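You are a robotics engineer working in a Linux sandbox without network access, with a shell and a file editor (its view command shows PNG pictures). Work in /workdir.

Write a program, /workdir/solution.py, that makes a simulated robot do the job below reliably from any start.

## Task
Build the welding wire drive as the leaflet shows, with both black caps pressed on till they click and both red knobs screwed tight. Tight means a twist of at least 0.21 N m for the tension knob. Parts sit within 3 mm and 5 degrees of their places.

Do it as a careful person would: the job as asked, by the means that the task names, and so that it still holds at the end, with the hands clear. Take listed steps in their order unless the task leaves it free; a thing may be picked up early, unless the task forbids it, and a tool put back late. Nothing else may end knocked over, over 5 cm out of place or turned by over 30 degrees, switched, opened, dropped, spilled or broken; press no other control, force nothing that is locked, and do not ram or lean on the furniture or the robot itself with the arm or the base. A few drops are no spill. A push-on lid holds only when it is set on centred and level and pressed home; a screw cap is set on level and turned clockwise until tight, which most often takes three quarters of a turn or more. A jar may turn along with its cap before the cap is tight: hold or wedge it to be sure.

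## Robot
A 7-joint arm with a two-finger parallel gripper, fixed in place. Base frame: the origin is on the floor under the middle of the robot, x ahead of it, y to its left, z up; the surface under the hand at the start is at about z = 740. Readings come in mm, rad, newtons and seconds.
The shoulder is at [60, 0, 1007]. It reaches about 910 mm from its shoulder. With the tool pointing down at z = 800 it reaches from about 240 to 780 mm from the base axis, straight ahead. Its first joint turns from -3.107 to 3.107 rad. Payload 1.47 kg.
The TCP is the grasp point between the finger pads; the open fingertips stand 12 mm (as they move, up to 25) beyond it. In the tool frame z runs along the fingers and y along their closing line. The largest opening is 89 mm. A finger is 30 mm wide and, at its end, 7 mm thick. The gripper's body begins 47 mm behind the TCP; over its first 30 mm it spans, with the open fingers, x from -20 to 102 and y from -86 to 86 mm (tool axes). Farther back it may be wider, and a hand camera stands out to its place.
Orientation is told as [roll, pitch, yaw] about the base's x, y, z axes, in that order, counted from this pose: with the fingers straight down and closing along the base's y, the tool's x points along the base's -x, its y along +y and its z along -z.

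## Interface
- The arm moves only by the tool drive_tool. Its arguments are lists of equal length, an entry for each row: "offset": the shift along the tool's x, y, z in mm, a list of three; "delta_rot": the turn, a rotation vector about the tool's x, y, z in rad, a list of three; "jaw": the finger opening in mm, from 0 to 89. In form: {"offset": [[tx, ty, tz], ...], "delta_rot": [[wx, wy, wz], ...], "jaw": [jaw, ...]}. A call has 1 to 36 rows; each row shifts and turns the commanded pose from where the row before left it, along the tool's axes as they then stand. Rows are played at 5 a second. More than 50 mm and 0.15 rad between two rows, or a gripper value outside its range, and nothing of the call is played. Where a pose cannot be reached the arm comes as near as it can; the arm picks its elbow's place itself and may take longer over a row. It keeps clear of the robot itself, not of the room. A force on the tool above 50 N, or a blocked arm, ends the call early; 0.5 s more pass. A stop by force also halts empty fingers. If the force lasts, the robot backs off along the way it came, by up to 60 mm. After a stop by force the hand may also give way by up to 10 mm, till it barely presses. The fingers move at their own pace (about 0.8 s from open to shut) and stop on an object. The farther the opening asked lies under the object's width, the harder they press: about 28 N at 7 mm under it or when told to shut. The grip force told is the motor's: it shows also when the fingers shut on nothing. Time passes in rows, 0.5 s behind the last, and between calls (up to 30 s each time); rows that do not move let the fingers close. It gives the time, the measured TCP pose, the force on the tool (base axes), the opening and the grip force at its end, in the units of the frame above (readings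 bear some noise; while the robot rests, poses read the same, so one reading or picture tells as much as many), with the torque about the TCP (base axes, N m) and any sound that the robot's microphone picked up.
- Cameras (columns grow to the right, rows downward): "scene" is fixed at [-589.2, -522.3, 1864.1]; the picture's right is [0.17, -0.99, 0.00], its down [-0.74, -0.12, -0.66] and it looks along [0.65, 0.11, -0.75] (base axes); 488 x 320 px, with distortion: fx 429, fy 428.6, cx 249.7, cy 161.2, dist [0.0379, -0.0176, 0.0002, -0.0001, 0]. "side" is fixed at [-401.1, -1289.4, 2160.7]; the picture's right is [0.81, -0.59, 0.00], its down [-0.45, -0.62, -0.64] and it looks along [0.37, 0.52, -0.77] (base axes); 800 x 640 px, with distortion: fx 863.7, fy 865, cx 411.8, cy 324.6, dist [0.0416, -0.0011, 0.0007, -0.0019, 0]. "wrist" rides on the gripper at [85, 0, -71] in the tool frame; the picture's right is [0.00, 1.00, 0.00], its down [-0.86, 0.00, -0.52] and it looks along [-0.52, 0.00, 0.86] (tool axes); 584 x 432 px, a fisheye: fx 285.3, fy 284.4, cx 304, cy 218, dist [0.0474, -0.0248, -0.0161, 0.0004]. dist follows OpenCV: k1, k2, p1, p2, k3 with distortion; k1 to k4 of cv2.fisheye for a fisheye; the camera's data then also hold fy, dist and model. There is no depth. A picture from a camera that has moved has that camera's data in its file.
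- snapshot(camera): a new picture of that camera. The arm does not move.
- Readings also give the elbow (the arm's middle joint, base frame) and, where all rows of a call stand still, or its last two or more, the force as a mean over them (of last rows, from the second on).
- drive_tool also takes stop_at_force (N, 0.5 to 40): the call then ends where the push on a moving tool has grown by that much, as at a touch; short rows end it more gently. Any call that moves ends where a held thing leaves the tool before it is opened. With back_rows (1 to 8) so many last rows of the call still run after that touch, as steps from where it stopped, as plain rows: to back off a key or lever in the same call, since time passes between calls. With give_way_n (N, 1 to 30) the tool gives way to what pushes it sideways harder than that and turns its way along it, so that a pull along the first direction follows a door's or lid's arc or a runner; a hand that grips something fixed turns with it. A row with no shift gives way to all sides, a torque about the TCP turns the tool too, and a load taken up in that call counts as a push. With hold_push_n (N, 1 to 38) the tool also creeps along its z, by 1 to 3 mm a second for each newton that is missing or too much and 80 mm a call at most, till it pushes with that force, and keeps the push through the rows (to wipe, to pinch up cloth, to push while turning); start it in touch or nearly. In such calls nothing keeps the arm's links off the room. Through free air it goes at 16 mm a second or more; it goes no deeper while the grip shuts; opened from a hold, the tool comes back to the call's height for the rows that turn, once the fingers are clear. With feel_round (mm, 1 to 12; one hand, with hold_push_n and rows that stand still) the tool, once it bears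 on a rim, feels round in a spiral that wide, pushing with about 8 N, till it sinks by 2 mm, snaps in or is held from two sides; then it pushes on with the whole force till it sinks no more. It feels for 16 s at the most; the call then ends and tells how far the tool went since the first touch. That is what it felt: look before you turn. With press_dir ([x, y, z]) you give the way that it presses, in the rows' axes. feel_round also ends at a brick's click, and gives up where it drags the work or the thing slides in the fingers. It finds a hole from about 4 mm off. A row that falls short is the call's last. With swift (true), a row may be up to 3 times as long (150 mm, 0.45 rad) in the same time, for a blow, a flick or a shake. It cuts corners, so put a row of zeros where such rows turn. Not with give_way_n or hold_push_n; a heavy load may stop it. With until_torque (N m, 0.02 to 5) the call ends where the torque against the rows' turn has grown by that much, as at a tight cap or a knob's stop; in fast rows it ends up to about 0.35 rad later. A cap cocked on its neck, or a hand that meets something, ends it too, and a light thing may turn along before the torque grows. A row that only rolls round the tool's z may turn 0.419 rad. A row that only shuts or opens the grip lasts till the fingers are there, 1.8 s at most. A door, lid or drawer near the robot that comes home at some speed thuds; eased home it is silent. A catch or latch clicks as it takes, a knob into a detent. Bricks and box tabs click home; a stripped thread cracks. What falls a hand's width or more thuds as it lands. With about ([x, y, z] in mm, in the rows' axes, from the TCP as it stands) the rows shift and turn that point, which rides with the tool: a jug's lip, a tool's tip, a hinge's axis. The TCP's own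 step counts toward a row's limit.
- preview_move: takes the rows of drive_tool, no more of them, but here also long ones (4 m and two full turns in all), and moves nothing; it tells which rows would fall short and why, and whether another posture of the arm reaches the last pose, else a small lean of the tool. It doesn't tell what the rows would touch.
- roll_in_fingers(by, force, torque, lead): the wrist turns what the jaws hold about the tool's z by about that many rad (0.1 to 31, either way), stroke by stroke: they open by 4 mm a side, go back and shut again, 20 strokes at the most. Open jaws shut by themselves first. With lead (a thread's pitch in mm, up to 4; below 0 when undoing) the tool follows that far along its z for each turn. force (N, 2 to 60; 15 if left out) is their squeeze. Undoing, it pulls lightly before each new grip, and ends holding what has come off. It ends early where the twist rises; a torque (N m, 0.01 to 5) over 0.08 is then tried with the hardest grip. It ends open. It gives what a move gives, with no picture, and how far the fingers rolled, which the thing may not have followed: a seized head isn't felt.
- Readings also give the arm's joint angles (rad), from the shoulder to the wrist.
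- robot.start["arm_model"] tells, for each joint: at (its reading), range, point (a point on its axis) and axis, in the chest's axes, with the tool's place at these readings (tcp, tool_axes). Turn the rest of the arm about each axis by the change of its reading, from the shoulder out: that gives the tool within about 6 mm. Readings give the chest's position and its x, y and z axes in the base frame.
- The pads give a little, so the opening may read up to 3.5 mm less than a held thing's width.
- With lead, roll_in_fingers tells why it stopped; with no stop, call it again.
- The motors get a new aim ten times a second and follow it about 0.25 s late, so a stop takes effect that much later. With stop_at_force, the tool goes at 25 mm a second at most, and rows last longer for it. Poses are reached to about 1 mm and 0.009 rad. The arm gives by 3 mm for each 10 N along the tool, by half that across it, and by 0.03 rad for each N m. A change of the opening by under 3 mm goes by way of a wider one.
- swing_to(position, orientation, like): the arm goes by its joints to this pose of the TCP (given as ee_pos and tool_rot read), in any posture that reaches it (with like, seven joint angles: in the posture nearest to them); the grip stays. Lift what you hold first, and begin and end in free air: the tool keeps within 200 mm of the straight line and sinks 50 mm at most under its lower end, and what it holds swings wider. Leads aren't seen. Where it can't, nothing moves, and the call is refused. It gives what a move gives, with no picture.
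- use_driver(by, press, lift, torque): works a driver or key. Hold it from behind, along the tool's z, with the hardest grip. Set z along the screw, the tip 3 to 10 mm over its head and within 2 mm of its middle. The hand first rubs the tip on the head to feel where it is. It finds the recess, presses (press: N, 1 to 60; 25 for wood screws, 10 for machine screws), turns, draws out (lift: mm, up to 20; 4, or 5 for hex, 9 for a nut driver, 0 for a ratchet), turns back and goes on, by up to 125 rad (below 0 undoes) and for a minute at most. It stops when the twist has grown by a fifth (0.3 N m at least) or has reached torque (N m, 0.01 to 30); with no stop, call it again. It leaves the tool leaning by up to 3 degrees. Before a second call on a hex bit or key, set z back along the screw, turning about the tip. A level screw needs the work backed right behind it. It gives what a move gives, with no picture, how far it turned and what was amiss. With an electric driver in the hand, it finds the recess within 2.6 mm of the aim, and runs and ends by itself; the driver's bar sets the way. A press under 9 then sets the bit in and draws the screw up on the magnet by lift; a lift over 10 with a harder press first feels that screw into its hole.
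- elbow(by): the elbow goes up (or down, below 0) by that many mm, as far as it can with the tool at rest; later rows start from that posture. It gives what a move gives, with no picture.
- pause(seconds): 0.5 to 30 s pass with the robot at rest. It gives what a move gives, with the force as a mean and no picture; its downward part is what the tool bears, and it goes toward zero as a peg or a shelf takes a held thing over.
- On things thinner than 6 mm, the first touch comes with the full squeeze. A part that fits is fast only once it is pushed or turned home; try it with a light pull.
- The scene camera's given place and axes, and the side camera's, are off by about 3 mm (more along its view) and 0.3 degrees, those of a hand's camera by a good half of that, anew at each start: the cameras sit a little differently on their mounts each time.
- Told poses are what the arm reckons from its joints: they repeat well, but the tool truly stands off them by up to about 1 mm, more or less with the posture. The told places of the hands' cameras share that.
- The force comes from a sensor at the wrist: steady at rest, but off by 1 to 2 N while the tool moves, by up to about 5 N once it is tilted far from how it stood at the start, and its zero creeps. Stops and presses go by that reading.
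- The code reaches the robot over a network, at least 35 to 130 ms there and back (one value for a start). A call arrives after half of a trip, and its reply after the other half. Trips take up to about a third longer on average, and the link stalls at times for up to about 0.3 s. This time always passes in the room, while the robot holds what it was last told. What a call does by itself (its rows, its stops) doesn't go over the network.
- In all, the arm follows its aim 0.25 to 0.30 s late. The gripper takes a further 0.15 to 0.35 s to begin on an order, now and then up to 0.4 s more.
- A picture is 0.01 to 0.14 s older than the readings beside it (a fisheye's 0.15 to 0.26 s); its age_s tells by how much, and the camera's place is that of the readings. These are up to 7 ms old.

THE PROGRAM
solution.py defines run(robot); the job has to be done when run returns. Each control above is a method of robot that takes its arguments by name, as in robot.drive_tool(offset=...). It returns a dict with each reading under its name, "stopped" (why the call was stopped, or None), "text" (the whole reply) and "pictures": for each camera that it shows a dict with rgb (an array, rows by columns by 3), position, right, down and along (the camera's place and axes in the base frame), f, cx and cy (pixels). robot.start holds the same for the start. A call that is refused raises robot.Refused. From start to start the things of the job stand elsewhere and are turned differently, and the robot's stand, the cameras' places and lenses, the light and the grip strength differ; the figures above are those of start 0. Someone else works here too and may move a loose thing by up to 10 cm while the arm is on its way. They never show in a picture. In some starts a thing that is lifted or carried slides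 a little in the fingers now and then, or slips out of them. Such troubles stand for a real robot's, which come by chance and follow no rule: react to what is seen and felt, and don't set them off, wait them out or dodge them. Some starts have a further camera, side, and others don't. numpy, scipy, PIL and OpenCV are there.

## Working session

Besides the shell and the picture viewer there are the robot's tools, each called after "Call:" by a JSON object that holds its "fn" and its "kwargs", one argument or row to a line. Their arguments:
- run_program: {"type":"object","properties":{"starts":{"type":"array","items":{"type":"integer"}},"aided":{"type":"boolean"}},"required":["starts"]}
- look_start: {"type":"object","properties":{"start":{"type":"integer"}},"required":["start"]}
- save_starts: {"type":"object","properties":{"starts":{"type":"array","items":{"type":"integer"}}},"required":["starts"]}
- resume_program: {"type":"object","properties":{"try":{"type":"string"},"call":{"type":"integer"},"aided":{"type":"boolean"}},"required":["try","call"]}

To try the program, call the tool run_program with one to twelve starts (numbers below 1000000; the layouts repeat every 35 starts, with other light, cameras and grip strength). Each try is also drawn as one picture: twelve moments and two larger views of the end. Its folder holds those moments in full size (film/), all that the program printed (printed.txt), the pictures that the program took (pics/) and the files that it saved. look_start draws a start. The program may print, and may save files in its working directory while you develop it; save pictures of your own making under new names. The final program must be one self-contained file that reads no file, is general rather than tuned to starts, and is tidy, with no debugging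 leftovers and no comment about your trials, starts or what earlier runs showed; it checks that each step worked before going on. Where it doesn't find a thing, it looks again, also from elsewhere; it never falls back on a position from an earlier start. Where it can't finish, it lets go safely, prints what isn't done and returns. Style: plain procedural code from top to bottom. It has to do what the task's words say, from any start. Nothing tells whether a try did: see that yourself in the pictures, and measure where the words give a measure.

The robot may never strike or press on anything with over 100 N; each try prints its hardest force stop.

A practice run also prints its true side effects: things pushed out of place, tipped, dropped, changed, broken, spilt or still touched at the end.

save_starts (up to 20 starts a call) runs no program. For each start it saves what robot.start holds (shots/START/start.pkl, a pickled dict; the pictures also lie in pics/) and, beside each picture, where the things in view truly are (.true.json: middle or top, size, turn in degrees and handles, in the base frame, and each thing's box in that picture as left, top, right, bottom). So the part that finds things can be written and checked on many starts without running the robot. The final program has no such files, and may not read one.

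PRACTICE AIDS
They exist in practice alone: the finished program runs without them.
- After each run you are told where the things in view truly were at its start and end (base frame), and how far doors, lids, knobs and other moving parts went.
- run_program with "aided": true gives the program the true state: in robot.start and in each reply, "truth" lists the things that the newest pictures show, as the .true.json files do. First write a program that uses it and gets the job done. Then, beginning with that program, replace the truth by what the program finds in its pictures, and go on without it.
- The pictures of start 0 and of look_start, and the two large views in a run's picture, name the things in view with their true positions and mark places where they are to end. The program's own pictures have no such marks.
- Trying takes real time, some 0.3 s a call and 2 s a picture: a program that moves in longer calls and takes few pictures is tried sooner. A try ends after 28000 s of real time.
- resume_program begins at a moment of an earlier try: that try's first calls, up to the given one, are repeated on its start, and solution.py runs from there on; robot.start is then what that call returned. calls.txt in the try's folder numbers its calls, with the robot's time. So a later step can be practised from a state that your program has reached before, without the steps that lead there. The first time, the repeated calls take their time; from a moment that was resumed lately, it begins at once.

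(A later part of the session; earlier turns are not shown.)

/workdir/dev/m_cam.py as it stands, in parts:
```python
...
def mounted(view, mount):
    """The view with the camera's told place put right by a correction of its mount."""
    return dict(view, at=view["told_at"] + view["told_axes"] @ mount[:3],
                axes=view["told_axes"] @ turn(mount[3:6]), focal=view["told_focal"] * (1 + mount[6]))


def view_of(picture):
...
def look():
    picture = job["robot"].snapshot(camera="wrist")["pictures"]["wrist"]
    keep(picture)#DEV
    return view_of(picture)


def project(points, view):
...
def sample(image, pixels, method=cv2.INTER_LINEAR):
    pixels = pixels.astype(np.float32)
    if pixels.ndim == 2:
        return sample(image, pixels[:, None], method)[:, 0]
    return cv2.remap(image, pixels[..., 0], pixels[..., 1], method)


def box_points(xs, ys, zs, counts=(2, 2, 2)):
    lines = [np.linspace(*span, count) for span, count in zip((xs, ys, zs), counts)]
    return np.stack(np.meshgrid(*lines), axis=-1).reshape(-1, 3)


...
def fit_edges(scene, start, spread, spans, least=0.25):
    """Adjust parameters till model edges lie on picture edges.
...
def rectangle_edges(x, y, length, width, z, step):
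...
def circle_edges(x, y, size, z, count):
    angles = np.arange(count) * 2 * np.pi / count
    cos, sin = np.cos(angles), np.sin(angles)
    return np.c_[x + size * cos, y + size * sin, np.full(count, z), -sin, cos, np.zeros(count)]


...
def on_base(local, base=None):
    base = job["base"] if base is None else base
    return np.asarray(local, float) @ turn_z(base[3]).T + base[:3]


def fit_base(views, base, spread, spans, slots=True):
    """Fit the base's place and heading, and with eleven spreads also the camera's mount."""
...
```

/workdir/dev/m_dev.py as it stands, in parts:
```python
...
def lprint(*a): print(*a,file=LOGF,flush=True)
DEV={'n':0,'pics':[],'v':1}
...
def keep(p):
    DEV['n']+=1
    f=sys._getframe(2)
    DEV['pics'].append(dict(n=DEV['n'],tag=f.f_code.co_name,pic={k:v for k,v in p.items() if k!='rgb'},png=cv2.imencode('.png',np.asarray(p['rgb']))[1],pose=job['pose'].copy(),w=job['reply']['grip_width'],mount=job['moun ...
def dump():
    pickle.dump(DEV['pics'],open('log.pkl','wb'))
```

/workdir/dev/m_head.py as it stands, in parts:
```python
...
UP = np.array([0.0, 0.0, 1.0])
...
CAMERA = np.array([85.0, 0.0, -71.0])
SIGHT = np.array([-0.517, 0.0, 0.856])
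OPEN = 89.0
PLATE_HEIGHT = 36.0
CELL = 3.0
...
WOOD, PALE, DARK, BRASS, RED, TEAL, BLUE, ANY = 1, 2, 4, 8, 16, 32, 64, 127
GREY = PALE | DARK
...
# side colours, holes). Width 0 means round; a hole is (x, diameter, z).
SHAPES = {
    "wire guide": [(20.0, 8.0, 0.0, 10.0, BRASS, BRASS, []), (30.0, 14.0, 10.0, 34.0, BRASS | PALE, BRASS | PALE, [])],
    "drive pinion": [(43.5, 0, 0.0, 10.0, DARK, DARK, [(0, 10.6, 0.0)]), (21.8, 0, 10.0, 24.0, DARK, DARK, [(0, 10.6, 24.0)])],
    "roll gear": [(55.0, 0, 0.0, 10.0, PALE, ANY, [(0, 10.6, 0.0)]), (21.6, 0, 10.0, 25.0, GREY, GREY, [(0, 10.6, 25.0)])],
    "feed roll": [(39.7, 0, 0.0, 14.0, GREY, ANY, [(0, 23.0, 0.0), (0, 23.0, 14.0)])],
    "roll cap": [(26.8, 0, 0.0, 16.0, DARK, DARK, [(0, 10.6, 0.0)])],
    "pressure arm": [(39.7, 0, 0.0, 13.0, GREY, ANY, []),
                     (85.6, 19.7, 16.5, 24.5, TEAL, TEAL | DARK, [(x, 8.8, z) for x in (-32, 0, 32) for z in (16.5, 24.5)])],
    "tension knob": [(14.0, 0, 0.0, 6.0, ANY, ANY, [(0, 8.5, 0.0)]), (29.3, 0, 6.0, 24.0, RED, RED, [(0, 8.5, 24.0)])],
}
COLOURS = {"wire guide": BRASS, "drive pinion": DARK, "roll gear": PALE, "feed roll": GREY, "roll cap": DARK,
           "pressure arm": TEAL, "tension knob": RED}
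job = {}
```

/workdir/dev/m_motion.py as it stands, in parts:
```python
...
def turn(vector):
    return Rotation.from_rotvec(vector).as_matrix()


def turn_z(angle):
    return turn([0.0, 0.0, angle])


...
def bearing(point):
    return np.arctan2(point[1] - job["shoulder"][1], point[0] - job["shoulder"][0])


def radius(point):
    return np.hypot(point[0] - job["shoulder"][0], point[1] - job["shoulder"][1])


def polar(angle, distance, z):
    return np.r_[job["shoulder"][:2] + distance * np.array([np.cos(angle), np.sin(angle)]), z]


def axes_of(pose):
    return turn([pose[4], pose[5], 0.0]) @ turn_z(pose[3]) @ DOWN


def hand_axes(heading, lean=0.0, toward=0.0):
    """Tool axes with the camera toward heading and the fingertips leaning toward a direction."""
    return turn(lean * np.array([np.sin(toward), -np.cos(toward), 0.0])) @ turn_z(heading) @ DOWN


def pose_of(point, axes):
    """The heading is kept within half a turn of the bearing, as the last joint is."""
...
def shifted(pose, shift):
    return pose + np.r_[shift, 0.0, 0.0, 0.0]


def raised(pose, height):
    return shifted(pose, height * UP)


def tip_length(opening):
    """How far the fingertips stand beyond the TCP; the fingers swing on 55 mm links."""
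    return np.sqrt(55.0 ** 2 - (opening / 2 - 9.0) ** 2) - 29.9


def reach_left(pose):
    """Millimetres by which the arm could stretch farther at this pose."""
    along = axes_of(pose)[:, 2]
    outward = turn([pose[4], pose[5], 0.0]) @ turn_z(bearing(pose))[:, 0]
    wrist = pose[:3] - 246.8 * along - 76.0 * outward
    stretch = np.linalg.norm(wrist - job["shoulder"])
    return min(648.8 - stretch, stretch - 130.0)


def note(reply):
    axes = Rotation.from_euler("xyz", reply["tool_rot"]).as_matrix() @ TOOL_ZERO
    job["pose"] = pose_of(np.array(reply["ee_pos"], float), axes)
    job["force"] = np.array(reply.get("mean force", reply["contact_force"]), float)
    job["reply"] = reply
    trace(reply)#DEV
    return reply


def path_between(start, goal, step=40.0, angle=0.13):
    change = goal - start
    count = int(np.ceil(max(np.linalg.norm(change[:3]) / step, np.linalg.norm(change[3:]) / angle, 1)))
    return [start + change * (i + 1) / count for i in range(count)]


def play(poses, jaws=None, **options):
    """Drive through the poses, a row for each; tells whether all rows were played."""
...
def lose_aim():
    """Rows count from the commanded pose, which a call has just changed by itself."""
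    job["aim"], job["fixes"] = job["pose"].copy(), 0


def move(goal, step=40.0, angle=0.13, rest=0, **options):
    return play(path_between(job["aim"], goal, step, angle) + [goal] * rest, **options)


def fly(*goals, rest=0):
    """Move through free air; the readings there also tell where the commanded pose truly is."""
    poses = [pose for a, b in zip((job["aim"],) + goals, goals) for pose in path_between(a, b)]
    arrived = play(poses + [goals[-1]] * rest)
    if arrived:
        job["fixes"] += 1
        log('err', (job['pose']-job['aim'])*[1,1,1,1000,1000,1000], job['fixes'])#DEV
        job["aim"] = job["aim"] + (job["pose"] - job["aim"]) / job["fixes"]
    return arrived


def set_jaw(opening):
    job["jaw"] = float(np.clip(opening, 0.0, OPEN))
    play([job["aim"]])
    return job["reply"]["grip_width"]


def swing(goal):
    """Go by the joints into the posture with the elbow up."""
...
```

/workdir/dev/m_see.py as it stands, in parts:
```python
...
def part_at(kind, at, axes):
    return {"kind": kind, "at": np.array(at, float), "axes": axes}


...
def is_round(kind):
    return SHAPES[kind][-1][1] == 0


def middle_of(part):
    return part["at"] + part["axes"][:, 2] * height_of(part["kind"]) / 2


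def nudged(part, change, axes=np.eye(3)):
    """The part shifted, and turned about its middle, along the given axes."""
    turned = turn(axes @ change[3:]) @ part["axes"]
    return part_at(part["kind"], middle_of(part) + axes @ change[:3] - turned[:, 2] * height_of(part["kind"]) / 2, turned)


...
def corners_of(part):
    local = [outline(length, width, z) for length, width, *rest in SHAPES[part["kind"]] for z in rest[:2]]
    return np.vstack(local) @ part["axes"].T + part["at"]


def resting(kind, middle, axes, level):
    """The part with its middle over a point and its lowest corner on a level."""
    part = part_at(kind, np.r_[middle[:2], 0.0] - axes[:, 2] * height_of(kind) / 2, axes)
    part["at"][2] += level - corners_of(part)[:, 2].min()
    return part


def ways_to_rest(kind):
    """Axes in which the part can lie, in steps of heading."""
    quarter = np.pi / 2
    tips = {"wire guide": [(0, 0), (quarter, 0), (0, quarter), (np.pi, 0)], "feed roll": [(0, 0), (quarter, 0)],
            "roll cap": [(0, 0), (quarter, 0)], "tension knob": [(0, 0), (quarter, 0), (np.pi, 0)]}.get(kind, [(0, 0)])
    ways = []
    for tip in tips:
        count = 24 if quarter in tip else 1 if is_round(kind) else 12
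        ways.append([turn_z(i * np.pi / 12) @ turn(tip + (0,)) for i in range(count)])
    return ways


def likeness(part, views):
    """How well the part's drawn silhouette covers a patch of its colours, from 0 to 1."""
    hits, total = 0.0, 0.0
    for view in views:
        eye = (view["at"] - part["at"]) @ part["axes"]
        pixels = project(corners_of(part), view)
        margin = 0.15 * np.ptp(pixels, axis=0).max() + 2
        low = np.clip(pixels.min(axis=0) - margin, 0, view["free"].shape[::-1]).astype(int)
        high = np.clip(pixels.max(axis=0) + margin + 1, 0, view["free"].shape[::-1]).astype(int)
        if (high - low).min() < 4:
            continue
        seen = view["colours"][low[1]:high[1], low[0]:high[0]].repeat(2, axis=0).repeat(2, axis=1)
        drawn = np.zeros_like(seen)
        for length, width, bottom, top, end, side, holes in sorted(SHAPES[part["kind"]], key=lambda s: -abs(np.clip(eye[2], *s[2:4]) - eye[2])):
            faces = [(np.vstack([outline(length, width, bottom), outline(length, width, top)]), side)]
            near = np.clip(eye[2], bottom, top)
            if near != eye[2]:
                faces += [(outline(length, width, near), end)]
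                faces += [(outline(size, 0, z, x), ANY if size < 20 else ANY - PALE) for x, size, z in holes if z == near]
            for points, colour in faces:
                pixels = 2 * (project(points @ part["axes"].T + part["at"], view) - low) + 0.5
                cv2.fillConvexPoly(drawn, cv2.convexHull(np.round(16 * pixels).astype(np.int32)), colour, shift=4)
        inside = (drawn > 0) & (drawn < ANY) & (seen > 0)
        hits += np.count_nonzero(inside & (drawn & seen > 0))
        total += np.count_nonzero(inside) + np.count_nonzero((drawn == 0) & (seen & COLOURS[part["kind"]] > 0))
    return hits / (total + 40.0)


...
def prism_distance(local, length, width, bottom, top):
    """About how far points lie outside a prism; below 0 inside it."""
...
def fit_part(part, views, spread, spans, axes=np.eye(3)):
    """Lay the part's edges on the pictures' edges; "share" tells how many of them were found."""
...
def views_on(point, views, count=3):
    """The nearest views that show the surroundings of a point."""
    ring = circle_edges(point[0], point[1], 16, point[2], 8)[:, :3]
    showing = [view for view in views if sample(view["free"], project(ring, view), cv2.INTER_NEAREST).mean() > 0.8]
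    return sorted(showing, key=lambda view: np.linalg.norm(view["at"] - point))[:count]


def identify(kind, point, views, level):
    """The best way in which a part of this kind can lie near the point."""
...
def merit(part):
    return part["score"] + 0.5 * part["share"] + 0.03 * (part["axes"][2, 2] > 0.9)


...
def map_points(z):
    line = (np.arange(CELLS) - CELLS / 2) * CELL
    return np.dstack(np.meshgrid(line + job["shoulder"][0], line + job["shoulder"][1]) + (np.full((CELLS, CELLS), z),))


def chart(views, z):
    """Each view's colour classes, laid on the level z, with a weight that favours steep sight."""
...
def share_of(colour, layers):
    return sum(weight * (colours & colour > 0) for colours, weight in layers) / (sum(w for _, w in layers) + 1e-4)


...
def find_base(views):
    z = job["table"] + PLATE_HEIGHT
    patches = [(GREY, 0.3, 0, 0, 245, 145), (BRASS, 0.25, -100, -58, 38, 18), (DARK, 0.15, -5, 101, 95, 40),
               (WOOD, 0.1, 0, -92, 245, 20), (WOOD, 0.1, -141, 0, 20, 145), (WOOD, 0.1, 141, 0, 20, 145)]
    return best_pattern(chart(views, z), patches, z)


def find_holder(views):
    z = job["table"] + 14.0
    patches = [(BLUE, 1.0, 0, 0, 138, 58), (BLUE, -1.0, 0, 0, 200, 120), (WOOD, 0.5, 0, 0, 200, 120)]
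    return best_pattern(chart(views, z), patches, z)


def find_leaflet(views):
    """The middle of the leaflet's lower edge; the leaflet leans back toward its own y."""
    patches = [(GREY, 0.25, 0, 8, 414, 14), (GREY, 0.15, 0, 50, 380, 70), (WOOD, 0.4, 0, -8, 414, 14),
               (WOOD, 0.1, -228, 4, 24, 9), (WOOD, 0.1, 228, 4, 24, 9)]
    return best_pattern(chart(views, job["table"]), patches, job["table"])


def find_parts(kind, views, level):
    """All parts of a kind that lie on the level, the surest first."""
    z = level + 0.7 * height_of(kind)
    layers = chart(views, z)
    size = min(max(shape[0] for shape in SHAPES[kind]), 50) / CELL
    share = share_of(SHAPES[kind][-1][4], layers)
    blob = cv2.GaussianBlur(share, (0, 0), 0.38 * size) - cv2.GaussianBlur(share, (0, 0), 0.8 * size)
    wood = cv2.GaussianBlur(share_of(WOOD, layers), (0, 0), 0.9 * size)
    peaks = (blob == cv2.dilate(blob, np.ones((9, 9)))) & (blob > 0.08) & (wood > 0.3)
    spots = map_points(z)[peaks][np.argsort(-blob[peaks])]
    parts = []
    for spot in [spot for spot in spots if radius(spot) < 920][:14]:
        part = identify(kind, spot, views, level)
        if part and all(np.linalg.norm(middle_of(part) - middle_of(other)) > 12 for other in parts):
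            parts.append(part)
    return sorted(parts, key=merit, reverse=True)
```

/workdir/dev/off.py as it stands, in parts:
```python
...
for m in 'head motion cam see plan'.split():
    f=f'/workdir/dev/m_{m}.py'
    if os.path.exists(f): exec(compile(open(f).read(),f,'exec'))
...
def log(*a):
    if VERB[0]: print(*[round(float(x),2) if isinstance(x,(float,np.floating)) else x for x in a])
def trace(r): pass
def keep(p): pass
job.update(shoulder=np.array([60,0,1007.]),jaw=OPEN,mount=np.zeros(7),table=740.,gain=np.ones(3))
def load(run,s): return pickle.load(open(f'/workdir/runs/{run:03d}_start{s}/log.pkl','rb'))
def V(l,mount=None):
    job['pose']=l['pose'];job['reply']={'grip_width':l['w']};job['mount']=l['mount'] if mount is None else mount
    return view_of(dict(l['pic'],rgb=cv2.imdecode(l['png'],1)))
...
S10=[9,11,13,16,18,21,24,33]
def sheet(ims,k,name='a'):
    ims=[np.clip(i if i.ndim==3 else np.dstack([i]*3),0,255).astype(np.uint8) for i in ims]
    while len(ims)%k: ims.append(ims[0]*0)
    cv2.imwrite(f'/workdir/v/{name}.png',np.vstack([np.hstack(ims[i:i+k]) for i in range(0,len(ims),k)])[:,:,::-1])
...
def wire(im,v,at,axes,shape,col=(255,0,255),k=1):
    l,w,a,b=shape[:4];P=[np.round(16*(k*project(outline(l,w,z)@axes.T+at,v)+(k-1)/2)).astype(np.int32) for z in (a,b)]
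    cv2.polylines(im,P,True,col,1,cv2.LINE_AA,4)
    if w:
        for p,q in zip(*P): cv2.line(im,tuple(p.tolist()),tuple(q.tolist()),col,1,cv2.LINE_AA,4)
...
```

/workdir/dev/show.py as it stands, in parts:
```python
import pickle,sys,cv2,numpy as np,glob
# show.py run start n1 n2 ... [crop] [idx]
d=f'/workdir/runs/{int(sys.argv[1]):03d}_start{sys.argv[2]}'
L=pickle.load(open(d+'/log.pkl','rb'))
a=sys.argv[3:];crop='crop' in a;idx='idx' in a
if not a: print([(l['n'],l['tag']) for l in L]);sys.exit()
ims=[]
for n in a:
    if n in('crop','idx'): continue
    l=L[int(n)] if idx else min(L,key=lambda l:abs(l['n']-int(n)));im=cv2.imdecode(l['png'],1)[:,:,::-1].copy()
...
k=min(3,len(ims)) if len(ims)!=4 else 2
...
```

View /workdir/v/b.png

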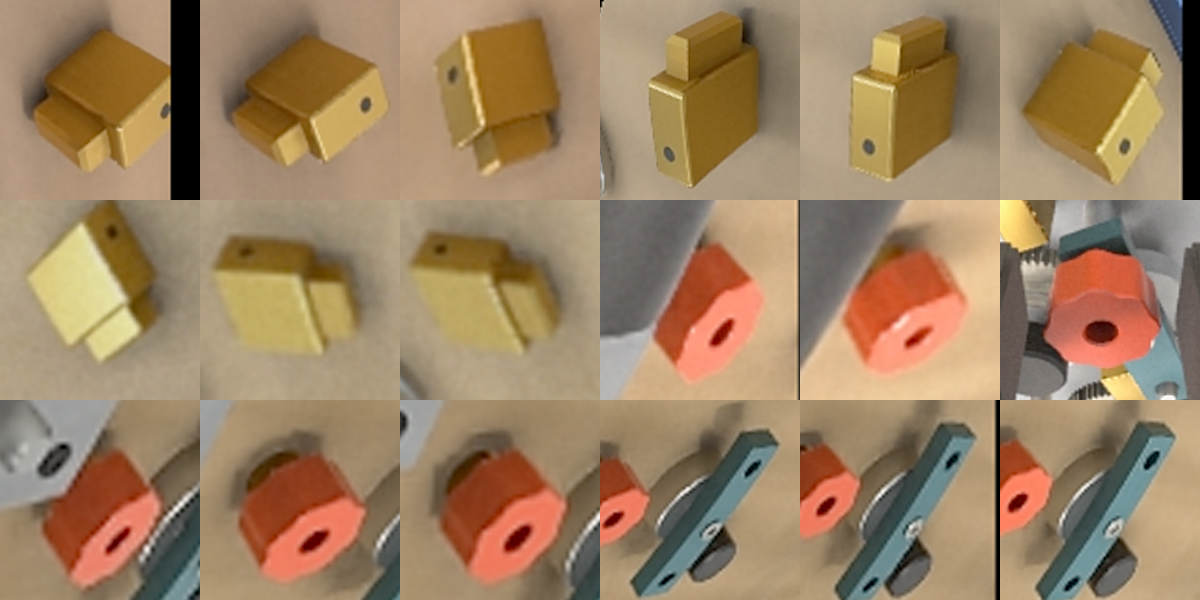

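```bash
cd /workdir && python3 - <<'E'
s=open('dev/m_head.py').read()
a=s.index('SHAPES = {');
s=s[:a]+'''SHAPES = {
    "wire guide": [(19.0, 7.0, 0.0, 10.5, BRASS, ANY - WOOD, []),
                   (29.0, 13.7, 10.5, 34.0, BRASS | PALE, BRASS | PALE, [])],
    "drive pinion": [(44.3, 0, 0.0, 9.8, DARK, DARK, [(0, 10.4, 0.0)]),
                     (21.5, 0, 9.8, 24.0, DARK, DARK, [(0, 10.4, 24.0)])],
    "roll gear": [(56.8, 0, 0.0, 9.8, GREY, GREY | WOOD, [(0, 10.7, 0.0)]),
                  (21.2, 0, 9.8, 25.0, GREY, GREY | WOOD, [(0, 10.7, 25.0)])],
    "feed roll": [(39.7, 0, 0.0, 14.2, GREY, ANY, [(0, 22.2, 0.0), (0, 22.2, 14.2)])],
    "roll cap": [(26.3, 0, 0.0, 16.2, DARK, DARK, [(0, 10.6, 0.0)])],
    "pressure arm": [(39.5, 0, 0.0, 13.0, GREY, ANY, []),
                     (85.5, 19.7, 16.5, 24.6, TEAL, TEAL | DARK,
                      [(x, 8.8, z) for x in (-31.9, 0, 31.9) for z in (16.5, 24.6)])],
    "tension knob": [(20.0, 0, 0.0, 8.0, ANY, ANY, [(0, 8.5, 0.0)]),
                     (29.3, 0, 8.0, 24.0, RED, RED, [(0, 8.5, 24.0)])],
}
COLOURS = {"wire guide": BRASS, "drive pinion": DARK, "roll gear": PALE, "feed roll": GREY, "roll cap": DARK,
           "pressure arm": TEAL, "tension knob": RED}
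# Height of the fingertips over the bottom of a part that stands upright.
GRIP_HEIGHTS = {"wire guide": 21.0, "drive pinion": 12.5, "roll gear": 12.5, "feed roll": 3.0, "roll cap": 3.0,
                "pressure arm": 15.3, "tension knob": 10.0}
# The base's frame has its origin in the middle of the plate's top. Prisms: (x, y, length, width, bottom, top).
BASE_PRISMS = [(0, 0, 250, 150, -36, 0), (17.5, 101, 156, 52, -36, 18), (116, 0, 70, 22, 0, 28), (0, -42, 10, 0, 0, 26)]
BASE_PRISMS += [(side * x, y, size, 0, 0, top) for side in (-1, 1)
                for x, y, size, top in ((45, -20.5, 10, 36), (13, 20.5, 13, 41), (77, 20.5, 13, 28), (77, 20.5, 8, 50))]
# The leaflet's steps: the part, the place of its bottom centre, and how far above it the way in begins.
STEPS = [("wire guide", (0.0, 0.0, -9.5), 9.5), ("wire guide", (-99.9, 0.0, -9.5), 9.5),
         ("drive pinion", (0.0, -42.1, 0.0), 26.0),
         ("roll gear", (-45.0, -20.45, 0.0), 36.0), ("roll gear", (45.0, -20.45, 0.0), 36.0),
         ("feed roll", (-45.0, -20.45, 10.0), 26.0), ("feed roll", (45.0, -20.45, 10.0), 26.0),
         ("roll cap", (-45.0, -20.45, 25.5), 10.5), ("roll cap", (45.0, -20.45, 25.5), 10.5),
         ("pressure arm", (-45.0, 20.5, 11.5), 23.0), ("pressure arm", (45.0, 20.5, 11.5), 23.0),
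         ("tension knob", (-77.0, 20.5, 36.0), 14.0), ("tension knob", (77.0, 20.5, 36.0), 14.0)]
THREAD_LENGTH = 8.0
THREAD_PITCH = 1.25
KNOB_TORQUE = 0.3
job = {}

'''
open('dev/m_head.py','w').write(s)
s=open('dev/m_see.py').read()
s=s.replace("hits, total = 0.0, 0.0","hits, own, total = 0.0, 0.0, 0.0")
s=s.replace("        total += np.count","        own += np.count_nonzero(inside & (seen & COLOURS[part[\"kind\"]] > 0))\n        total += np.count")
s=s.replace("return hits / (total + 40.0)","return min(hits, 4 * own) / (total + 40.0)")
s=s.replace("share = share_of(SHAPES[kind][-1][4], layers)","share = share_of(COLOURS[kind], layers)")
s=s.replace('job["table"] + 14.0','job["table"] + 16.0').replace("(blob > 0.08)","(blob > 0.05)")
open('dev/m_see.py','w').write(s)
s=open('dev/m_motion.py').read()
a=s.index('def reach_left');b=s.index('def note')
s=s[:a]+'''def wrist_of(pose):
    outward = turn([pose[4], pose[5], 0.0]) @ turn_z(bearing(pose))[:, 0]
    return pose[:3] - 246.8 * axes_of(pose)[:, 2] - 76.0 * outward


def reach_left(pose):
    """Millimetres by which the arm could stretch, or fold, farther at this pose."""
    wrist = wrist_of(pose)
    return min(648.8 - np.linalg.norm(wrist - job["shoulder"]), radius(wrist) - 110.0 - 130.0 * np.hypot(*pose[4:]))


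def backed(pose, distance):
    return shifted(pose, -distance * axes_of(pose)[:, 2])


'''+s[b:]
open('dev/m_motion.py','w').write(s)
E
cat > dev/m_plan.py <<'E'
# ---------------------------------------------------------------- keeping clear of things

def prisms_of(part):
    return [(part["at"], part["axes"], shape[:4]) for shape in SHAPES[part["kind"]]]


def seated(step, lift=0.0):
    return part_at(step[0], on_base(step[1]) + lift * UP, turn_z(job["base"][3]))


def obstacles():
    prisms = [(on_base([x, y, 0]), turn_z(job["base"][3]), shape) for x, y, *shape in BASE_PRISMS]
    for part in job["parts"] + [seated(step) for step in job["built"]]:
        prisms += prisms_of(part)
    return prisms + job["bystanders"]


def hand_points(pose, opening):
    """Points that fill the fingers, the gripper, its camera and the wrist."""
    half, tip = opening / 2, tip_length(opening)
    local = [box_points((-20, 40), (-62, 62), (-77, -47), (5, 9, 2)), box_points((-38, 50), (-62, 62), (-150, -80), (5, 7, 4)),
             box_points((50, 104), (-24, 24), (-100, -56), (5, 4, 3))]
    local += [circle_edges(0, 0, 50, z, 12)[:, :3] for z in (-170, -210, -250, -290)]
    for side in (-1, 1):
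        local.append(box_points((-15, 15), (side * half, side * (half + 8)), (tip - 36, tip), (7, 2, 6)))
        local.append(box_points((-20, 20), (side * half, side * (half + 26)), (tip - 52, tip - 39), (7, 5, 2)))
        local.append(box_points((-20, 20), (side * (half + 30), side * (half + 42)), (-77, tip - 56), (4, 2, 3)))
    wrist = wrist_of(pose) + 58 * np.vstack([np.eye(3), -np.eye(3)])
    return np.vstack([np.vstack(local) @ axes_of(pose).T + pose[:3], wrist])


def clearance(points, prisms):
    gaps = [prism_distance((points - at) @ axes, *shape).min() for at, axes, shape in prisms]
    return min(gaps + [8 * (points[:, 2].min() - job["table"] - 0.5)])


def in_hand(part, pose):
    return part_at(part["kind"], (part["at"] - pose[:3]) @ axes_of(pose), axes_of(pose).T @ part["axes"])


def in_room(held, pose):
    return part_at(held["kind"], pose[:3] + axes_of(pose) @ held["at"], axes_of(pose) @ held["axes"])


def trouble(pose, opening, prisms):
    """A cost for working at this pose: 0 with ample room and reach, over 100 where it can't be done."""
    poses = [pose, backed(pose, HOVER)]
    reach = min(reach_left(each) for each in poses)
    if reach < 2 or abs(pose[3] - bearing(pose)) > 2.8:
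        return 1000.0
    room = min(clearance(hand_points(each, opening), prisms) for each in poses)
    return 1.5 * max(15 - reach, 0) + 0.1 * max(15 - room, 0) + 4 * max(4.5 - room, 0) + 100 * (room < 0)


def cheapest(options, extra):
    """The option whose own "cost" plus its extra cost is least; the extra is worked out only as needed."""
    best = {"cost": np.inf}
    for option in sorted(options, key=lambda each: each["cost"]):
        if option["cost"] >= best["cost"] - 0.05:
            break
        best = min(best, dict(option, cost=option["cost"] + extra(option)), key=lambda each: each["cost"])
    return best


def closings_of(part):
    """Level directions across which the fingers can close: (direction, width, twist that closing undoes)."""
    length, width = SHAPES[part["kind"]][-1][:2]
    x_axis, y_axis, z_axis = part["axes"].T
    if part["kind"] == "pressure arm":
        closings = [(y_axis, width, twist) for twist in (0.0, -0.4, 0.4)]
    elif width:
        closings = [(x_axis, length + 1, 0.0), (y_axis, width, 0.0)]
    elif abs(z_axis[2]) > 0.7:
        closings = [(turn_z(bearing(part["at"]) + i * np.pi / 12)[:, 1], length, 0.0) for i in range(12)]
    else:
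        closings = [(np.cross(z_axis, UP), length, 0.0)]
    return [closing for closing in closings if abs(closing[0][2]) < 0.5]


def grasps_of(part, aside):
    """Ways to take the part. A "direct" one serves for fitting it; after any other it is set down anew."""
    kind, upright = part["kind"], part["axes"][2, 2] > 0.9
    centre = part["at"] + part["axes"][:, 2] * np.mean(SHAPES[kind][-1][2:4])
    floor = corners_of(part)[:, 2].min()
    for (across, width, twist), side, lean in itertools.product(closings_of(part), (-1, 1), LEANS):
        heading = np.arctan2(across[1], across[0]) + side * np.pi / 2 + twist
        axes = hand_axes(heading, lean, heading)
        direct = upright and not lean and not twist and width > 15
        tips = floor + (3.0 if not upright else GRIP_HEIGHTS[kind] if direct else min(GRIP_HEIGHTS[kind], 15.3))
        pad = np.r_[centre[:2], tips + 10 * np.cos(lean) + 15 * abs(np.sin(lean))]
        pose = pose_of(pad - axes @ [aside * direct, 0, tip_length(width) - 10], axes)
        held = in_hand(nudged(part, np.array([0, 0, 0, 0, 0, twist])), pose)
        last_lean = {LEANS[0]: LEANS[-1], LEANS[-1]: LEANS[0]}.get(lean, lean)
        righted = (hand_axes(0, last_lean) @ held["axes"])[2, 2] > part["axes"][2, 2] + 0.5
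        cost = 0.5 * abs(pose[3] - bearing(pose)) + (0 if direct else 12 + 5 * abs(lean) + 20 * abs(twist))
        for spare in (14, 8):
            yield {"pose": pose, "width": width, "opening": width + spare + 40 * abs(twist), "held": held,
                   "direct": direct, "last_lean": last_lean if righted else lean,
                   "cost": cost + 2 * (spare < 14) + 30 * (not upright and not righted)}


def best_grasp(part, aside=0.0, near=None):
    prisms, grasps = obstacles(), list(grasps_of(part, aside))
    for grasp in grasps if near is not None else []:
        grasp["cost"] += min(20 * np.linalg.norm(grasp["pose"][3:] - near[3:]), 4)
    return cheapest(grasps, lambda grasp: trouble(grasp["pose"], grasp["opening"], prisms))


def best_set_down(grasp):
    """A free spot of the table, and the hand's pose there, from which the held part is easily taken again."""
    points, prisms, held = map_points(job["table"]), obstacles(), grasp["held"]
    distance = np.linalg.norm(points[..., :2] - job["shoulder"][:2], axis=2)
    room = CELL * cv2.distanceTransform(job["bare"].astype(np.uint8), cv2.DIST_L2, 5)
    value = np.minimum(room, 70) - 0.03 * np.linalg.norm(points - job["pose"][:3], axis=2)
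    value[(distance < 360) | (distance > 680)] = -1000
    options = []
    for _ in range(12):
        cell = np.unravel_index(value.argmax(), value.shape)
        for spin in np.arange(-5, 6) * np.pi / 6:
            heading = bearing(points[cell]) + spin
            axes = hand_axes(heading, grasp["last_lean"], heading)
            part = resting(held["kind"], points[cell], axes @ held["axes"], job["table"])
            options.append({"part": part, "pose": pose_of(part["at"] - axes @ held["at"], axes),
                            "cost": 0.2 * (70 - value[cell]) + abs(spin - job["pose"][3] + bearing(job["pose"]))})
        value[np.linalg.norm(points - points[cell], axis=2) < 50] = -1000

    def extra(option):
        cost = trouble(option["pose"], grasp["opening"], prisms)
        cost += 5 * max(15 - clearance(corners_of(option["part"]) + 3 * UP, prisms), 0)
        return cost if cost > 100 else cost + best_grasp(option["part"])["cost"]

    return cheapest(options, extra)


def seat_heading(step):
    """The heading in which the hand has most room at the part's place."""
    kind, at = step[0], on_base(step[1])
    width = SHAPES[kind][-1][1 if kind == "pressure arm" else 0]
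    if is_round(kind):
        headings = bearing(at) + np.arange(-10, 11) * np.pi / 12
    else:
        headings = job["base"][3] + np.pi / 2 * (kind == "wire guide") + np.array([0, np.pi])
    grip = at + UP * (GRIP_HEIGHTS[kind] + tip_length(width)) + finger_shift(kind)
    poses, prisms = [pose_of(grip, hand_axes(heading)) for heading in headings], obstacles()
    options = [{"pose": pose, "cost": 0.5 * abs(pose[3] - bearing(pose))} for pose in poses]
    return cheapest(options, lambda option: trouble(raised(option["pose"], 2), width + 8, prisms))["pose"][3]


def finger_shift(kind):
    """Guides are held off their middle, so that the fingers pass the pins beside the slots."""
    return turn_z(job["base"][3]) @ [0.0, -5.0 * (kind == "wire guide"), 0.0]


def lifted(pose, z, farthest=2000.0):
    """The pose raised to at least z, and drawn in as far as the arm's reach asks."""
    pose = np.r_[polar(bearing(pose), min(radius(pose), farthest), max(pose[2], z)), pose[3:]]
    while reach_left(pose) < 8 and radius(wrist_of(pose)) > 400:
        pose[:3] = polar(bearing(pose), radius(pose) - 2, pose[2])
    return pose


def route_to(goal):
    """Up, round the robot and down; nearer to the robot or higher where something tall is in the way."""
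    start, prisms, routes = job["aim"], obstacles(), []
    for height, farthest in ((150, 2000), (150, 600), (150, 480), (220, 420), (330, 420)):
        z = job["table"] + height
        ends = [lifted(pose, z, farthest + 150 * np.hypot(*pose[4:])) for pose in (start, goal)]
        ends = [np.r_[bearing(end), radius(end), end[2:]] for end in ends]
        count = 2 + int(np.abs((ends[1] - ends[0]) * [1, 0, 0, 0, 1, 1]).max() / 0.3)
        arc = [lifted(np.r_[polar(*place[:3]), place[3:]], z) for place in np.linspace(*ends, count)]
        route = [lifted(start, job["table"] + 150)] + arc + [lifted(goal, job["table"] + 150)]
        room = min(clearance(hand_points(pose, job["jaw"] + 12), prisms)
                   for a, b in zip(route, route[1:]) for pose in path_between(a, b, 40, 0.25))
        routes.append((room, route + [goal]))
        if room > 20:
            break
    log('route', len(routes), room)#DEV
    return max(routes, key=lambda entry: round(entry[0]))[1]


def travel(goal):
    return fly(*route_to(goal), rest=1)


E
cat > dev/m_task.py <<'E'
# ---------------------------------------------------------------- getting to know the table

def lookout(angle, distance, lean):
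    return pose_of(polar(angle, distance, job["table"] + 305), hand_axes(angle, lean, angle))


def straighten_arm():
    """Go back to the usual posture if leaning has wound the arm up."""
    joints = job["reply"]["joint angles"]
    if max(abs(joints[2]), abs(joints[4])) > 1.0:
        fly(lifted(job["aim"], job["table"] + 150), lifted(job["aim"], job["table"] + 340, 560))
        swing(lifted(lookout(bearing(job["aim"]), 450, 0.0), job["table"] + 340))


def sweep(middle):
    """Pictures of the near and the far side of the table, to both sides as far as it goes within reach."""
    views = []
    for side in (1, -1):
        for count in range(side < 0, 6):
            angle = middle + side * count * 0.45
            ahead = np.array([polar(angle, distance, job["table"]) for distance in range(300, 850, 10)])
            wood = [sample(view["colours"], project(ahead, view), cv2.INTER_NEAREST) == WOOD for view in views]
            if count and (np.any(wood, axis=0).sum() < 8 or abs(angle) > 2.2):
                break
            for distance, lean in ((530, 0.54), (430, 0.15))[::1 if count % 2 else -1]:
                travel(lookout(angle, distance, lean))
                views.append(look())
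    return views


def calibrate():
    """Four close views of the plate give the base's place and the true mount of the hand's camera."""
    views, middle = [], bearing(job["base"])
    for spin, lean in ((-1.9, 0.0), (0.0, 0.4), (0.0, -0.25), (1.9, 0.0)):
        axes = hand_axes(middle + spin, lean, middle)
        travel(lifted(pose_of(job["base"][:3] - axes @ (CAMERA + 215 * SIGHT), axes), 0.0))
        views.append(look())
    spread = [5, 5, 5, 0.05, 2, 2, 3, 0.004, 0.004, 0.004, 0.003]
    values, share = fit_base(views, job["base"], spread, (9, 7, 4, 2, 2), not job["built"])
    log('calib', values[:4], values[4:7], values[7:] * 1000, share)#DEV
    if share > 0.55:
        job.update(base=values[:4], mount=values[4:], table=values[2] - PLATE_HEIGHT, calibrated=True)
    return share > 0.55


def note_bystanders(views):
    job["bystanders"] = []
    score, holder = find_holder(views)
    log('holder', score, holder)#DEV
    if score > 0.6:
        edges = rectangle_edges(0, 0, 139.5, 59.6, 0, 4)
        near = views_on(holder[:3], views)
        holder = fit_edges(lambda place, _: [(view, on_base(edges[:, :3], place), edges[:, 3:] @ turn_z(place[3]).T)
                                             for view in near or views], holder, [5, 5, 0.01, 0.1], (5, 3, 2))[0]
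        job["bystanders"].append((holder[:3], turn_z(holder[3]), (140, 60, -16, 1)))
    score, leaflet = find_leaflet(views)
    log('leaflet', score, leaflet)#DEV
    if score > 0.7:
        axes = turn_z(leaflet[3]) @ turn([-0.45, 0, 0])
        job["bystanders"].append((leaflet[:3] + axes @ [0, 80, 0], axes, (436, 176, -60, 300)))


def note_parts(views):
    """Keep the surest finds, as many of each kind as are still to be fitted."""
    wanted = [step[0] for step in STEPS if step not in job["built"]]
    found = [part for kind in set(wanted) for part in find_parts(kind, views, job["table"])]
    job["parts"] = []
    for part in sorted(found, key=merit, reverse=True):
        apart = all(np.linalg.norm(middle_of(part) - middle_of(other)) > 18 for other in job["parts"])
        if part["kind"] in wanted and apart and is_sure(part):
            wanted.remove(part["kind"])
            job["parts"].append(part)
            log(' found', show(part))#DEV
    log('missing', wanted)#DEV


def is_sure(part):
    lying = is_round(part["kind"]) and abs(part["axes"][2, 2]) < 0.7
    return part["score"] > 0.5 and merit(part) > (1.12 if lying else 0.92)


def survey():
    """Look over the whole table for the base, the loose parts and what else stands there."""
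    job["jaw"] = OPEN
    views = sweep(bearing(job["base"] if job["calibrated"] else job["aim"]))
    score, base = find_base(views)
    base, share = fit_base(views_on(base[:3], views) or views, base, [5, 5, 2, 0.05], (6, 4, 2), not job["built"])
    log('base', score, base, share)#DEV
    if share < 0.35:
        return False
    moved = not job["calibrated"] or np.linalg.norm(on_base([100, 0, 0], base) - on_base([100, 0, 0])) > 5
    note_bystanders(views)
    if moved:
        job["base"] = base
        if not calibrate():
            return False
    views = [mounted(view, job["mount"]) for view in views]
    note_parts(views)
    job["bare"] = share_of(WOOD, chart(views, job["table"])) > 0.5
    return True


# ---------------------------------------------------------------- handling parts

def is_holding(grasp):
    return abs(job["reply"]["grip_width"] - grasp["width"]) < 4.5 and job["reply"]["gripper_force"] > 8


def let_go(opening):
    set_jaw(opening)
    fly(backed(job["aim"], HOVER), rest=1)


def pick_up(part, aside):
    """Look at the part from close by and grip it; gives the grasp, or None if that failed."""
    grasp, arrived = best_grasp(part, aside), False
    for _ in range(4):
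        log('grasp', grasp["pose"], grasp["cost"], grasp["opening"], grasp["direct"], grasp["last_lean"])#DEV
        if grasp["cost"] > 200:
            return None
        job["jaw"], hover = grasp["opening"], backed(grasp["pose"], HOVER)
        if np.linalg.norm((hover - job["aim"]) * [1, 1, 1, 150, 150, 150]) < 25:
            fly(hover, rest=1)
        elif not travel(hover):
            return None
        part = identify(part["kind"], middle_of(part), [look()], corners_of(part)[:, 2].min())
        log(' hover', part and show(part))#DEV
        if not part or not is_sure(part):
            return None
        grasp = best_grasp(part, aside, grasp["pose"])
        arrived = np.linalg.norm((backed(grasp["pose"], HOVER) - hover) * [1, 1, 1, 60, 150, 150]) < 7
        if arrived:
            break
    if not arrived:
        return None
    job["jaw"] = grasp["opening"]
    fly(backed(grasp["pose"], HOVER - 12))
    if not move(grasp["pose"], rest=1, stop_at_force=6) and np.linalg.norm(job["pose"][:3] - grasp["pose"][:3]) > 2.5:
        log('BLOCKED')#DEV
        fly(hover)
        return None
    grasp["held"]["at"] += (grasp["pose"][:3] - job["pose"][:3]) @ axes_of(job["pose"]) * [1, 0, 1]
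    set_jaw(grasp["width"] - 12)
    if is_holding(grasp):
        fly(raised(backed(job["aim"], HOVER / 2), HOVER / 2))
    if not is_holding(grasp):
        log('EMPTY')#DEV
        let_go(grasp["opening"])
        return None
    return grasp


def set_down(grasp):
    """Put the held part on a free spot of the table, and note where it now lies."""
    spot = best_set_down(grasp)
    log('set down', spot["pose"], spot["cost"])#DEV
    travel(raised(spot["pose"], 15))
    if is_holding(grasp):
        move(raised(spot["pose"], -8), step=2, stop_at_force=3)
        move(raised(job["aim"], 0.7))
        axes = max(itertools.chain(*ways_to_rest(grasp["held"]["kind"])), key=lambda way: np.sum(way * spot["part"]["axes"] * [1, 1, 4]))
        job["parts"].insert(0, resting(grasp["held"]["kind"], middle_of(spot["part"]), axes, job["table"]))
    let_go(grasp["opening"] + 4)


def check_hold(grasp, view):
    """See how the part sits in the fingers; tells whether it is still level enough for fitting."""
    axes, expected = axes_of(view["pose"]), in_room(grasp["held"], view["pose"])
    part = fit_part(expected, [view], [3, 0.2, 0.3, 0.002, 0.02, 0.004], (6, 3, 2), axes)
    held = in_hand(part, view["pose"])
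    log(' held', held["at"] - grasp["held"]["at"], np.degrees(held["axes"][0, 2]), show(part))#DEV
    grasp["held"] = held
    return part["share"] > 0.3 and abs(held["axes"][0, 2]) < 0.09


def track_base(view):
    base, share = fit_base([view], job["base"], [2, 2, 0.2, 0.01], (6, 3, 2), False)
    log(' base', base - job["base"], share)#DEV
    if share > 0.45:
        job["base"] = base
    return share > 0.45


def lower_onto(goal, margin):
    """Lower the held part to the goal's height, feeling for the way in where it sits up."""
    for attempt in range(4):
        move(raised(job["aim"], goal[2] - 4 - job["aim"][2]), stop_at_force=5)
        log(' over seat', job["pose"][:3] - goal[:3])#DEV
        if job["pose"][2] - goal[2] < margin or attempt == 3:
            break
        play([job["aim"]] * 2, hold_push_n=10, feel_round=3)
        lose_aim()
        log(' FELT', job["pose"][:3] - goal[:3])#DEV
        if job["pose"][2] - goal[2] < margin or not job["reply"]["stopped"]:
            break
    return job["pose"][2] - goal[2] < margin


def press_cap():
    """Push the held cap down till it is heard to click and sits on its stop."""
    move(raised(job["aim"], -14), stop_at_force=18)
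    play([job["aim"]] * 2)
    move(raised(job["aim"], 0.4 * max(job["force"][2] - 5, 0)))
    return job["clicked"]


def screw_knob():
    for _ in range(6):
        reply = note(job["robot"].roll_in_fingers(by=31, force=15, torque=KNOB_TORQUE, lead=THREAD_PITCH))
        lose_aim()
        if "rose to the torque" in reply["text"]:
            return True
    return False


def is_in_place(step, views):
    part = fit_part(seated(step), views, [0.3, 0.3, 3, 0.02, 0.02, 0.01], (5, 3, 2))
    log(' placed', part["at"] - seated(step)["at"], np.degrees(np.arccos(part["axes"][2, 2])), show(part))#DEV
    return part["share"] > 0.25 and np.linalg.norm(part["at"] - seated(step)["at"]) < 3.5 and part["axes"][2, 2] > 0.995


def fit_on(step, grasp, heading):
    """Carry the part to its place, lower it on and fasten it; tells whether it sits there."""
    kind, _, way_in = step
    axes, lift = hand_axes(heading), THREAD_LENGTH * (kind == "tension knob")
    above = raised(pose_of(on_base(step[1]) - axes @ grasp["held"]["at"], axes), way_in + 14)
    arrived = travel(above)
    if not is_holding(grasp):
        log('DROPPED')#DEV
        return False
    view, job["clicked"] = look(), False
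    if arrived and track_base(view) and check_hold(grasp, view):
        goal = pose_of(on_base(step[1]) - axes @ grasp["held"]["at"], axes)
        fly(raised(goal, way_in + 4), rest=1)
        if lower_onto(raised(goal, lift), 4.5 if kind == "roll cap" else 2.5):
            fast = press_cap() if kind == "roll cap" else screw_knob() if kind == "tension knob" else True
            let_go(max(grasp["width"] + 8, job["reply"]["grip_width"]))
            view = look()
            return track_base(view) and is_in_place(step, [view]) and fast
        move(raised(job["aim"], above[2] - job["aim"][2]), step=10)
    if is_holding(grasp):
        set_down(grasp)
    return False


def build_step(step):
    kind = step[0]
    for attempt in range(9):
        log('=====', step, attempt)#DEV
        job["kind"] = kind#DEV
        if job["stale"] or not any(part["kind"] == kind for part in job["parts"]):
            job["stale"] = not survey()
        index = next((i for i, part in enumerate(job["parts"]) if part["kind"] == kind), None)
        if index is None or job["stale"]:
            continue
        heading = seat_heading(step)
        grasp = pick_up(job["parts"].pop(index), -finger_shift(kind) @ turn_z(heading)[:, 0])
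        if grasp and not grasp["direct"]:
            set_down(grasp)
            straighten_arm()
        elif grasp and fit_on(step, grasp, heading):
            return True
        else:
            job["stale"] = True
    return False


def run(robot):
    job.update(robot=robot, shoulder=np.array(robot.start["chest position"]) + [60.0, 0.0, 0.0], table=TABLE, jaw=OPEN,
               mount=np.zeros(7), wood=[0.19, -0.29, 4.9], base=None, calibrated=False, stale=True,
               parts=[], built=[], bystanders=[])
    note(robot.start)
    DEV['n'] = 0#DEV
    lose_aim()
    fly(lifted(job["aim"], TABLE + 340))
    swing(lifted(lookout(bearing(job["aim"]), 430, 0.15), TABLE + 340))
    for step in STEPS:
        if not build_step(step):
            break
        job["built"].append(step)
    travel(lookout(bearing(job["base"]), 450, 0.5))
    look()
    print("built", len(job["built"]))
E
cat >> dev/m_dev.py <<'E'
def show(p):
    s='%s %s up %s sc %.2f sh %.2f'%(p['kind'],middle_of(p).round(1),p['axes'][2].round(1),p.get('score',0),p.get('share',0))
    T=[t for t in DEV.get('truth') or [] if t['name']==p['kind']]
    if T:
        t=min(T,key=lambda t:np.linalg.norm(t['centre']-middle_of(p)));s+=' TRUE %s tilt %s'%((t['centre']-middle_of(p)).round(1),t['tilt'])
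    return s
E
cat > dev/m_tail.py <<'E'
run_real=run
def run(robot):
    t0=time.process_time()
    try: run_real(robot)
    finally: dump();log('cpu',time.process_time()-t0)
E
cat > dev/build.sh <<'E'
cd /workdir/dev && cat m_head.py m_dev.py m_motion.py m_cam.py m_see.py m_plan.py m_task.py $1 m_tail.py > ../solution.py && python3 -m py_compile ../solution.py
E
python3 - <<'E'
import re
def sub(f,a,b):
    s=open(f).read();assert a in s,(f,a);open(f,'w').write(s.replace(a,b))
sub('dev/m_head.py','PLATE_HEIGHT','TABLE = 740.0\nHOVER = 42.0\nLEANS = (-0.49, -0.25, 0.0, 0.2, 0.35, 0.5, 0.65, 0.8, 0.92, np.pi / 2 - 0.49)\nPLATE_HEIGHT')
sub('dev/m_cam.py','''    picture = job["robot"].snapshot(camera="wrist")["pictures"]["wrist"]
    keep(picture)#DEV
    return view_of(picture)''','''    reply = job["robot"].snapshot(camera="wrist")
    keep(reply)#DEV
    return view_of(reply["pictures"]["wrist"])''')
sub('dev/m_dev.py',"def keep(p):\n","def keep(r):\n    p=r['pictures']['wrist'];DEV['truth']=r.get('truth')\n    if 'heard' in r['text']: lprint('   . PIC',r['text'])\n")
sub('dev/m_dev.py',"truth=job['reply'].get('truth')","truth=r.get('truth'),table=job['table']")
sub('dev/m_motion.py','''    job["reply"] = reply
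''','''    job["reply"] = reply
    job["clicked"] = job.get("clicked") or "snap" in reply["text"].partition("heard:")[2]
''')
sub('dev/m_motion.py','''for pose in path_between(a, b)]
    arrived = play(poses + [goals[-1]] * rest)''','''for pose in path_between(a, b)
             if np.abs(b - a).max() > 1e-3]
    arrived = play((poses or [goals[-1]]) + [goals[-1]] * rest)''')
sub('dev/m_plan.py','''def obstacles():
''','''def obstacles():
    if job["base"] is None:
        return []
''')
sub('dev/m_see.py',"count = 24 if quarter in tip else 1 if is_round(kind) else 12","count = 1 if is_round(kind) and quarter not in tip else 24")
E
cat > dev/sub.py <<'E'
def sub(f,a,b):
    f='/workdir/dev/m_'+f+'.py';s=open(f).read();assert s.count(a)>=1,(f,a);open(f,'w').write(s.replace(a,b))
def redef(f,name,new):
    import re
    f='/workdir/dev/m_'+f+'.py';s=open(f).read();m=re.search(r'^def '+name+r'\(.*?(?=^def |^# ---|\Z)',s,re.S|re.M);assert m,name
    open(f,'w').write(s[:m.start()]+(new.strip('\n')+'\n\n\n' if new else '')+s[m.end():])
E
sh dev/build.sh
cat > dev/a.py <<'E'
exec(open('dev/off.py').read());exec(open('dev/m_task.py').read())
def show(p): return p['kind'],p['score'],p['share']
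for s in S10:
    L=load(10,s);vs=[V(l,L[12]['mount']) for l in L[0:10]];job.update(base=L[12]['base'],built=[]);t0=time.time()
    note_bystanders(vs);note_parts(vs);job["bare"] = share_of(WOOD, chart(vs, job["table"])) > 0.5
    o=[];n=len(job['parts']);mm=min(merit(p) for p in job['parts'])
    for st in STEPS:
        i=next((i for i,p in enumerate(job['parts']) if p['kind']==st[0]),None)
        if i is None: continue
        h=seat_heading(st);p=job['parts'].pop(i);g=best_grasp(p);o.append('%.0f'%g['cost'])
        if not g['direct']:
            job['pose']=g['pose'];d=best_set_down(g);o[-1]+='(%s r%.0f lean %.2f>%.2f down %.0f r%.0f spin %.1f)'%(p['kind'][-5:],radius(p['at']),np.hypot(*g['pose'][4:]),g['last_lean'],d['cost'],radius(d['pose']),d['pose'][3]-bearing(d['pose']))
        job['built'].append(st)
    print(s,n,round(mm,2),*o,round(time.time()-t0))
E
python3 dev/a.py
```

```text
9 13 1.12 0 0 0 0 0 0 5 0 0 1 0 0 0 14
11 12 0.98 42(guide r660 lean 0.00>0.00 down 17 r524 spin 0.0) 1 0 0 0 0 0 0 0 0 1 0 17
13 12 0.97 1 171 0 0 0 0 0 0 0 0 0 0 16
16 13 1.16 1 0 0 14( gear r769 lean 0.35>0.35 down 1 r675 spin -0.5) 0 0 0 15(l cap r822 lean 0.50>0.50 down 3 r563 spin 0.0) 0 0 0 15( knob r835 lean 0.65>0.65 down 2 r641 spin -0.0) 0 14
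18 13 1.09 0 16(guide r807 lean 0.65>0.65 down 2 r675 spin -1.1) 0 0 0 13( roll r731 lean 0.20>0.20 down 1 r676 spin 0.0) 0 0 0 0 1 0 0 15
21 12 1.0 0 2 2 0 15( gear r827 lean 0.65>0.65 down 1 r670 spin -0.0) 0 0 0 1 1 1 0 15
24 12 1.1 15(guide r535 lean 0.49>1.08 down 2 r655 spin 0.0) 0 0 0 0 0 0 0 0 0 0 0 15
33 13 0.95 1 0 0 17( gear r872 lean 0.92>0.92 down 1 r666 spin 0.0) 0 0 0 0 0 0 1 0 13( knob r728 lean 0.20>0.20 down 1 r649 spin -0.0) 15
```

```bash
cd /workdir
cat > dev/a.py <<'E'
exec(open('dev/off.py').read());exec(open('dev/m_task.py').read())
def show(p): return p['kind'],p['score'],p['share']
ims=[]
for s in (11,13):
    L=load(10,s);vs=[V(l,L[12]['mount']) for l in L[0:10]];job.update(base=L[12]['base'],built=[]);t0=time.time()
    note_bystanders(vs);note_parts(vs)
    i=next(i for i,p in enumerate(job['parts']) if p['axes'][2,2]<.5);p=job['parts'].pop(i);O=obstacles()
    for g in grasps_of(p,0):
        if g['opening']<25 and(g['cost']<30 or abs(g['last_lean'])<.3):
            P=hand_points(g['pose'],g['opening']);d=np.array([prism_distance((P-a)@A,*sh) for a,A,sh in O]);j,k=np.unravel_index(d.argmin(),d.shape)
            print(s,'spin %.2f last %.2f reach %.0f clear %.1f'%(g['pose'][3]-bearing(g['pose']),g['last_lean'],reach_left(g['pose']),d.min()),O[j][2],(P[k]-g['pose'][:3])@axes_of(g['pose']))
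    v=views_on(p['at'],vs[:6])[0];im=v['rgb'].astype(np.uint8).copy()
    for a,A,sh in O[:-1]+prisms_of(p): wire(im,v,a,A,sh)
    ims.append(im)
sheet(ims,2)
E
python3 dev/a.py
```

```text
11 spin -0.38 last 1.08 reach -80 clear -22.2 (436, 176, -60, 300) [ 104.   24. -100.]
11 spin -0.38 last -0.25 reach -19 clear -3.3 (436, 176, -60, 300) [104.  24. -56.]
11 spin -0.38 last 0.00 reach 44 clear 19.9 (436, 176, -60, 300) [104.  24. -56.]
11 spin -0.39 last 0.20 reach 91 clear 23.5 (140, 60, -16, 1) [-20.   -10.85 -13.93]
11 spin 2.76 last -0.25 reach 101 clear 22.8 (140, 60, -16, 1) [ 20.    10.85 -13.93]
11 spin 2.76 last 0.00 reach 44 clear 25.3 (140, 60, -16, 1) [ 20.    36.85 -13.93]
11 spin 2.76 last 0.20 reach -6 clear 30.3 (140, 60, -16, 1) [15.   18.85 25.07]
11 spin 2.76 last -0.49 reach -213 clear -49.7 (436, 176, -60, 300) [  53.99  -73.92 -278.05]Traceback (most recent call last):
  File "/workdir/dev/a.py", line 7, in <module>
    i=next(i for i,p in enumerate(job['parts']) if p['axes'][2,2]<.5);p=job['parts'].pop(i);O=obstacles()
StopIteration
```

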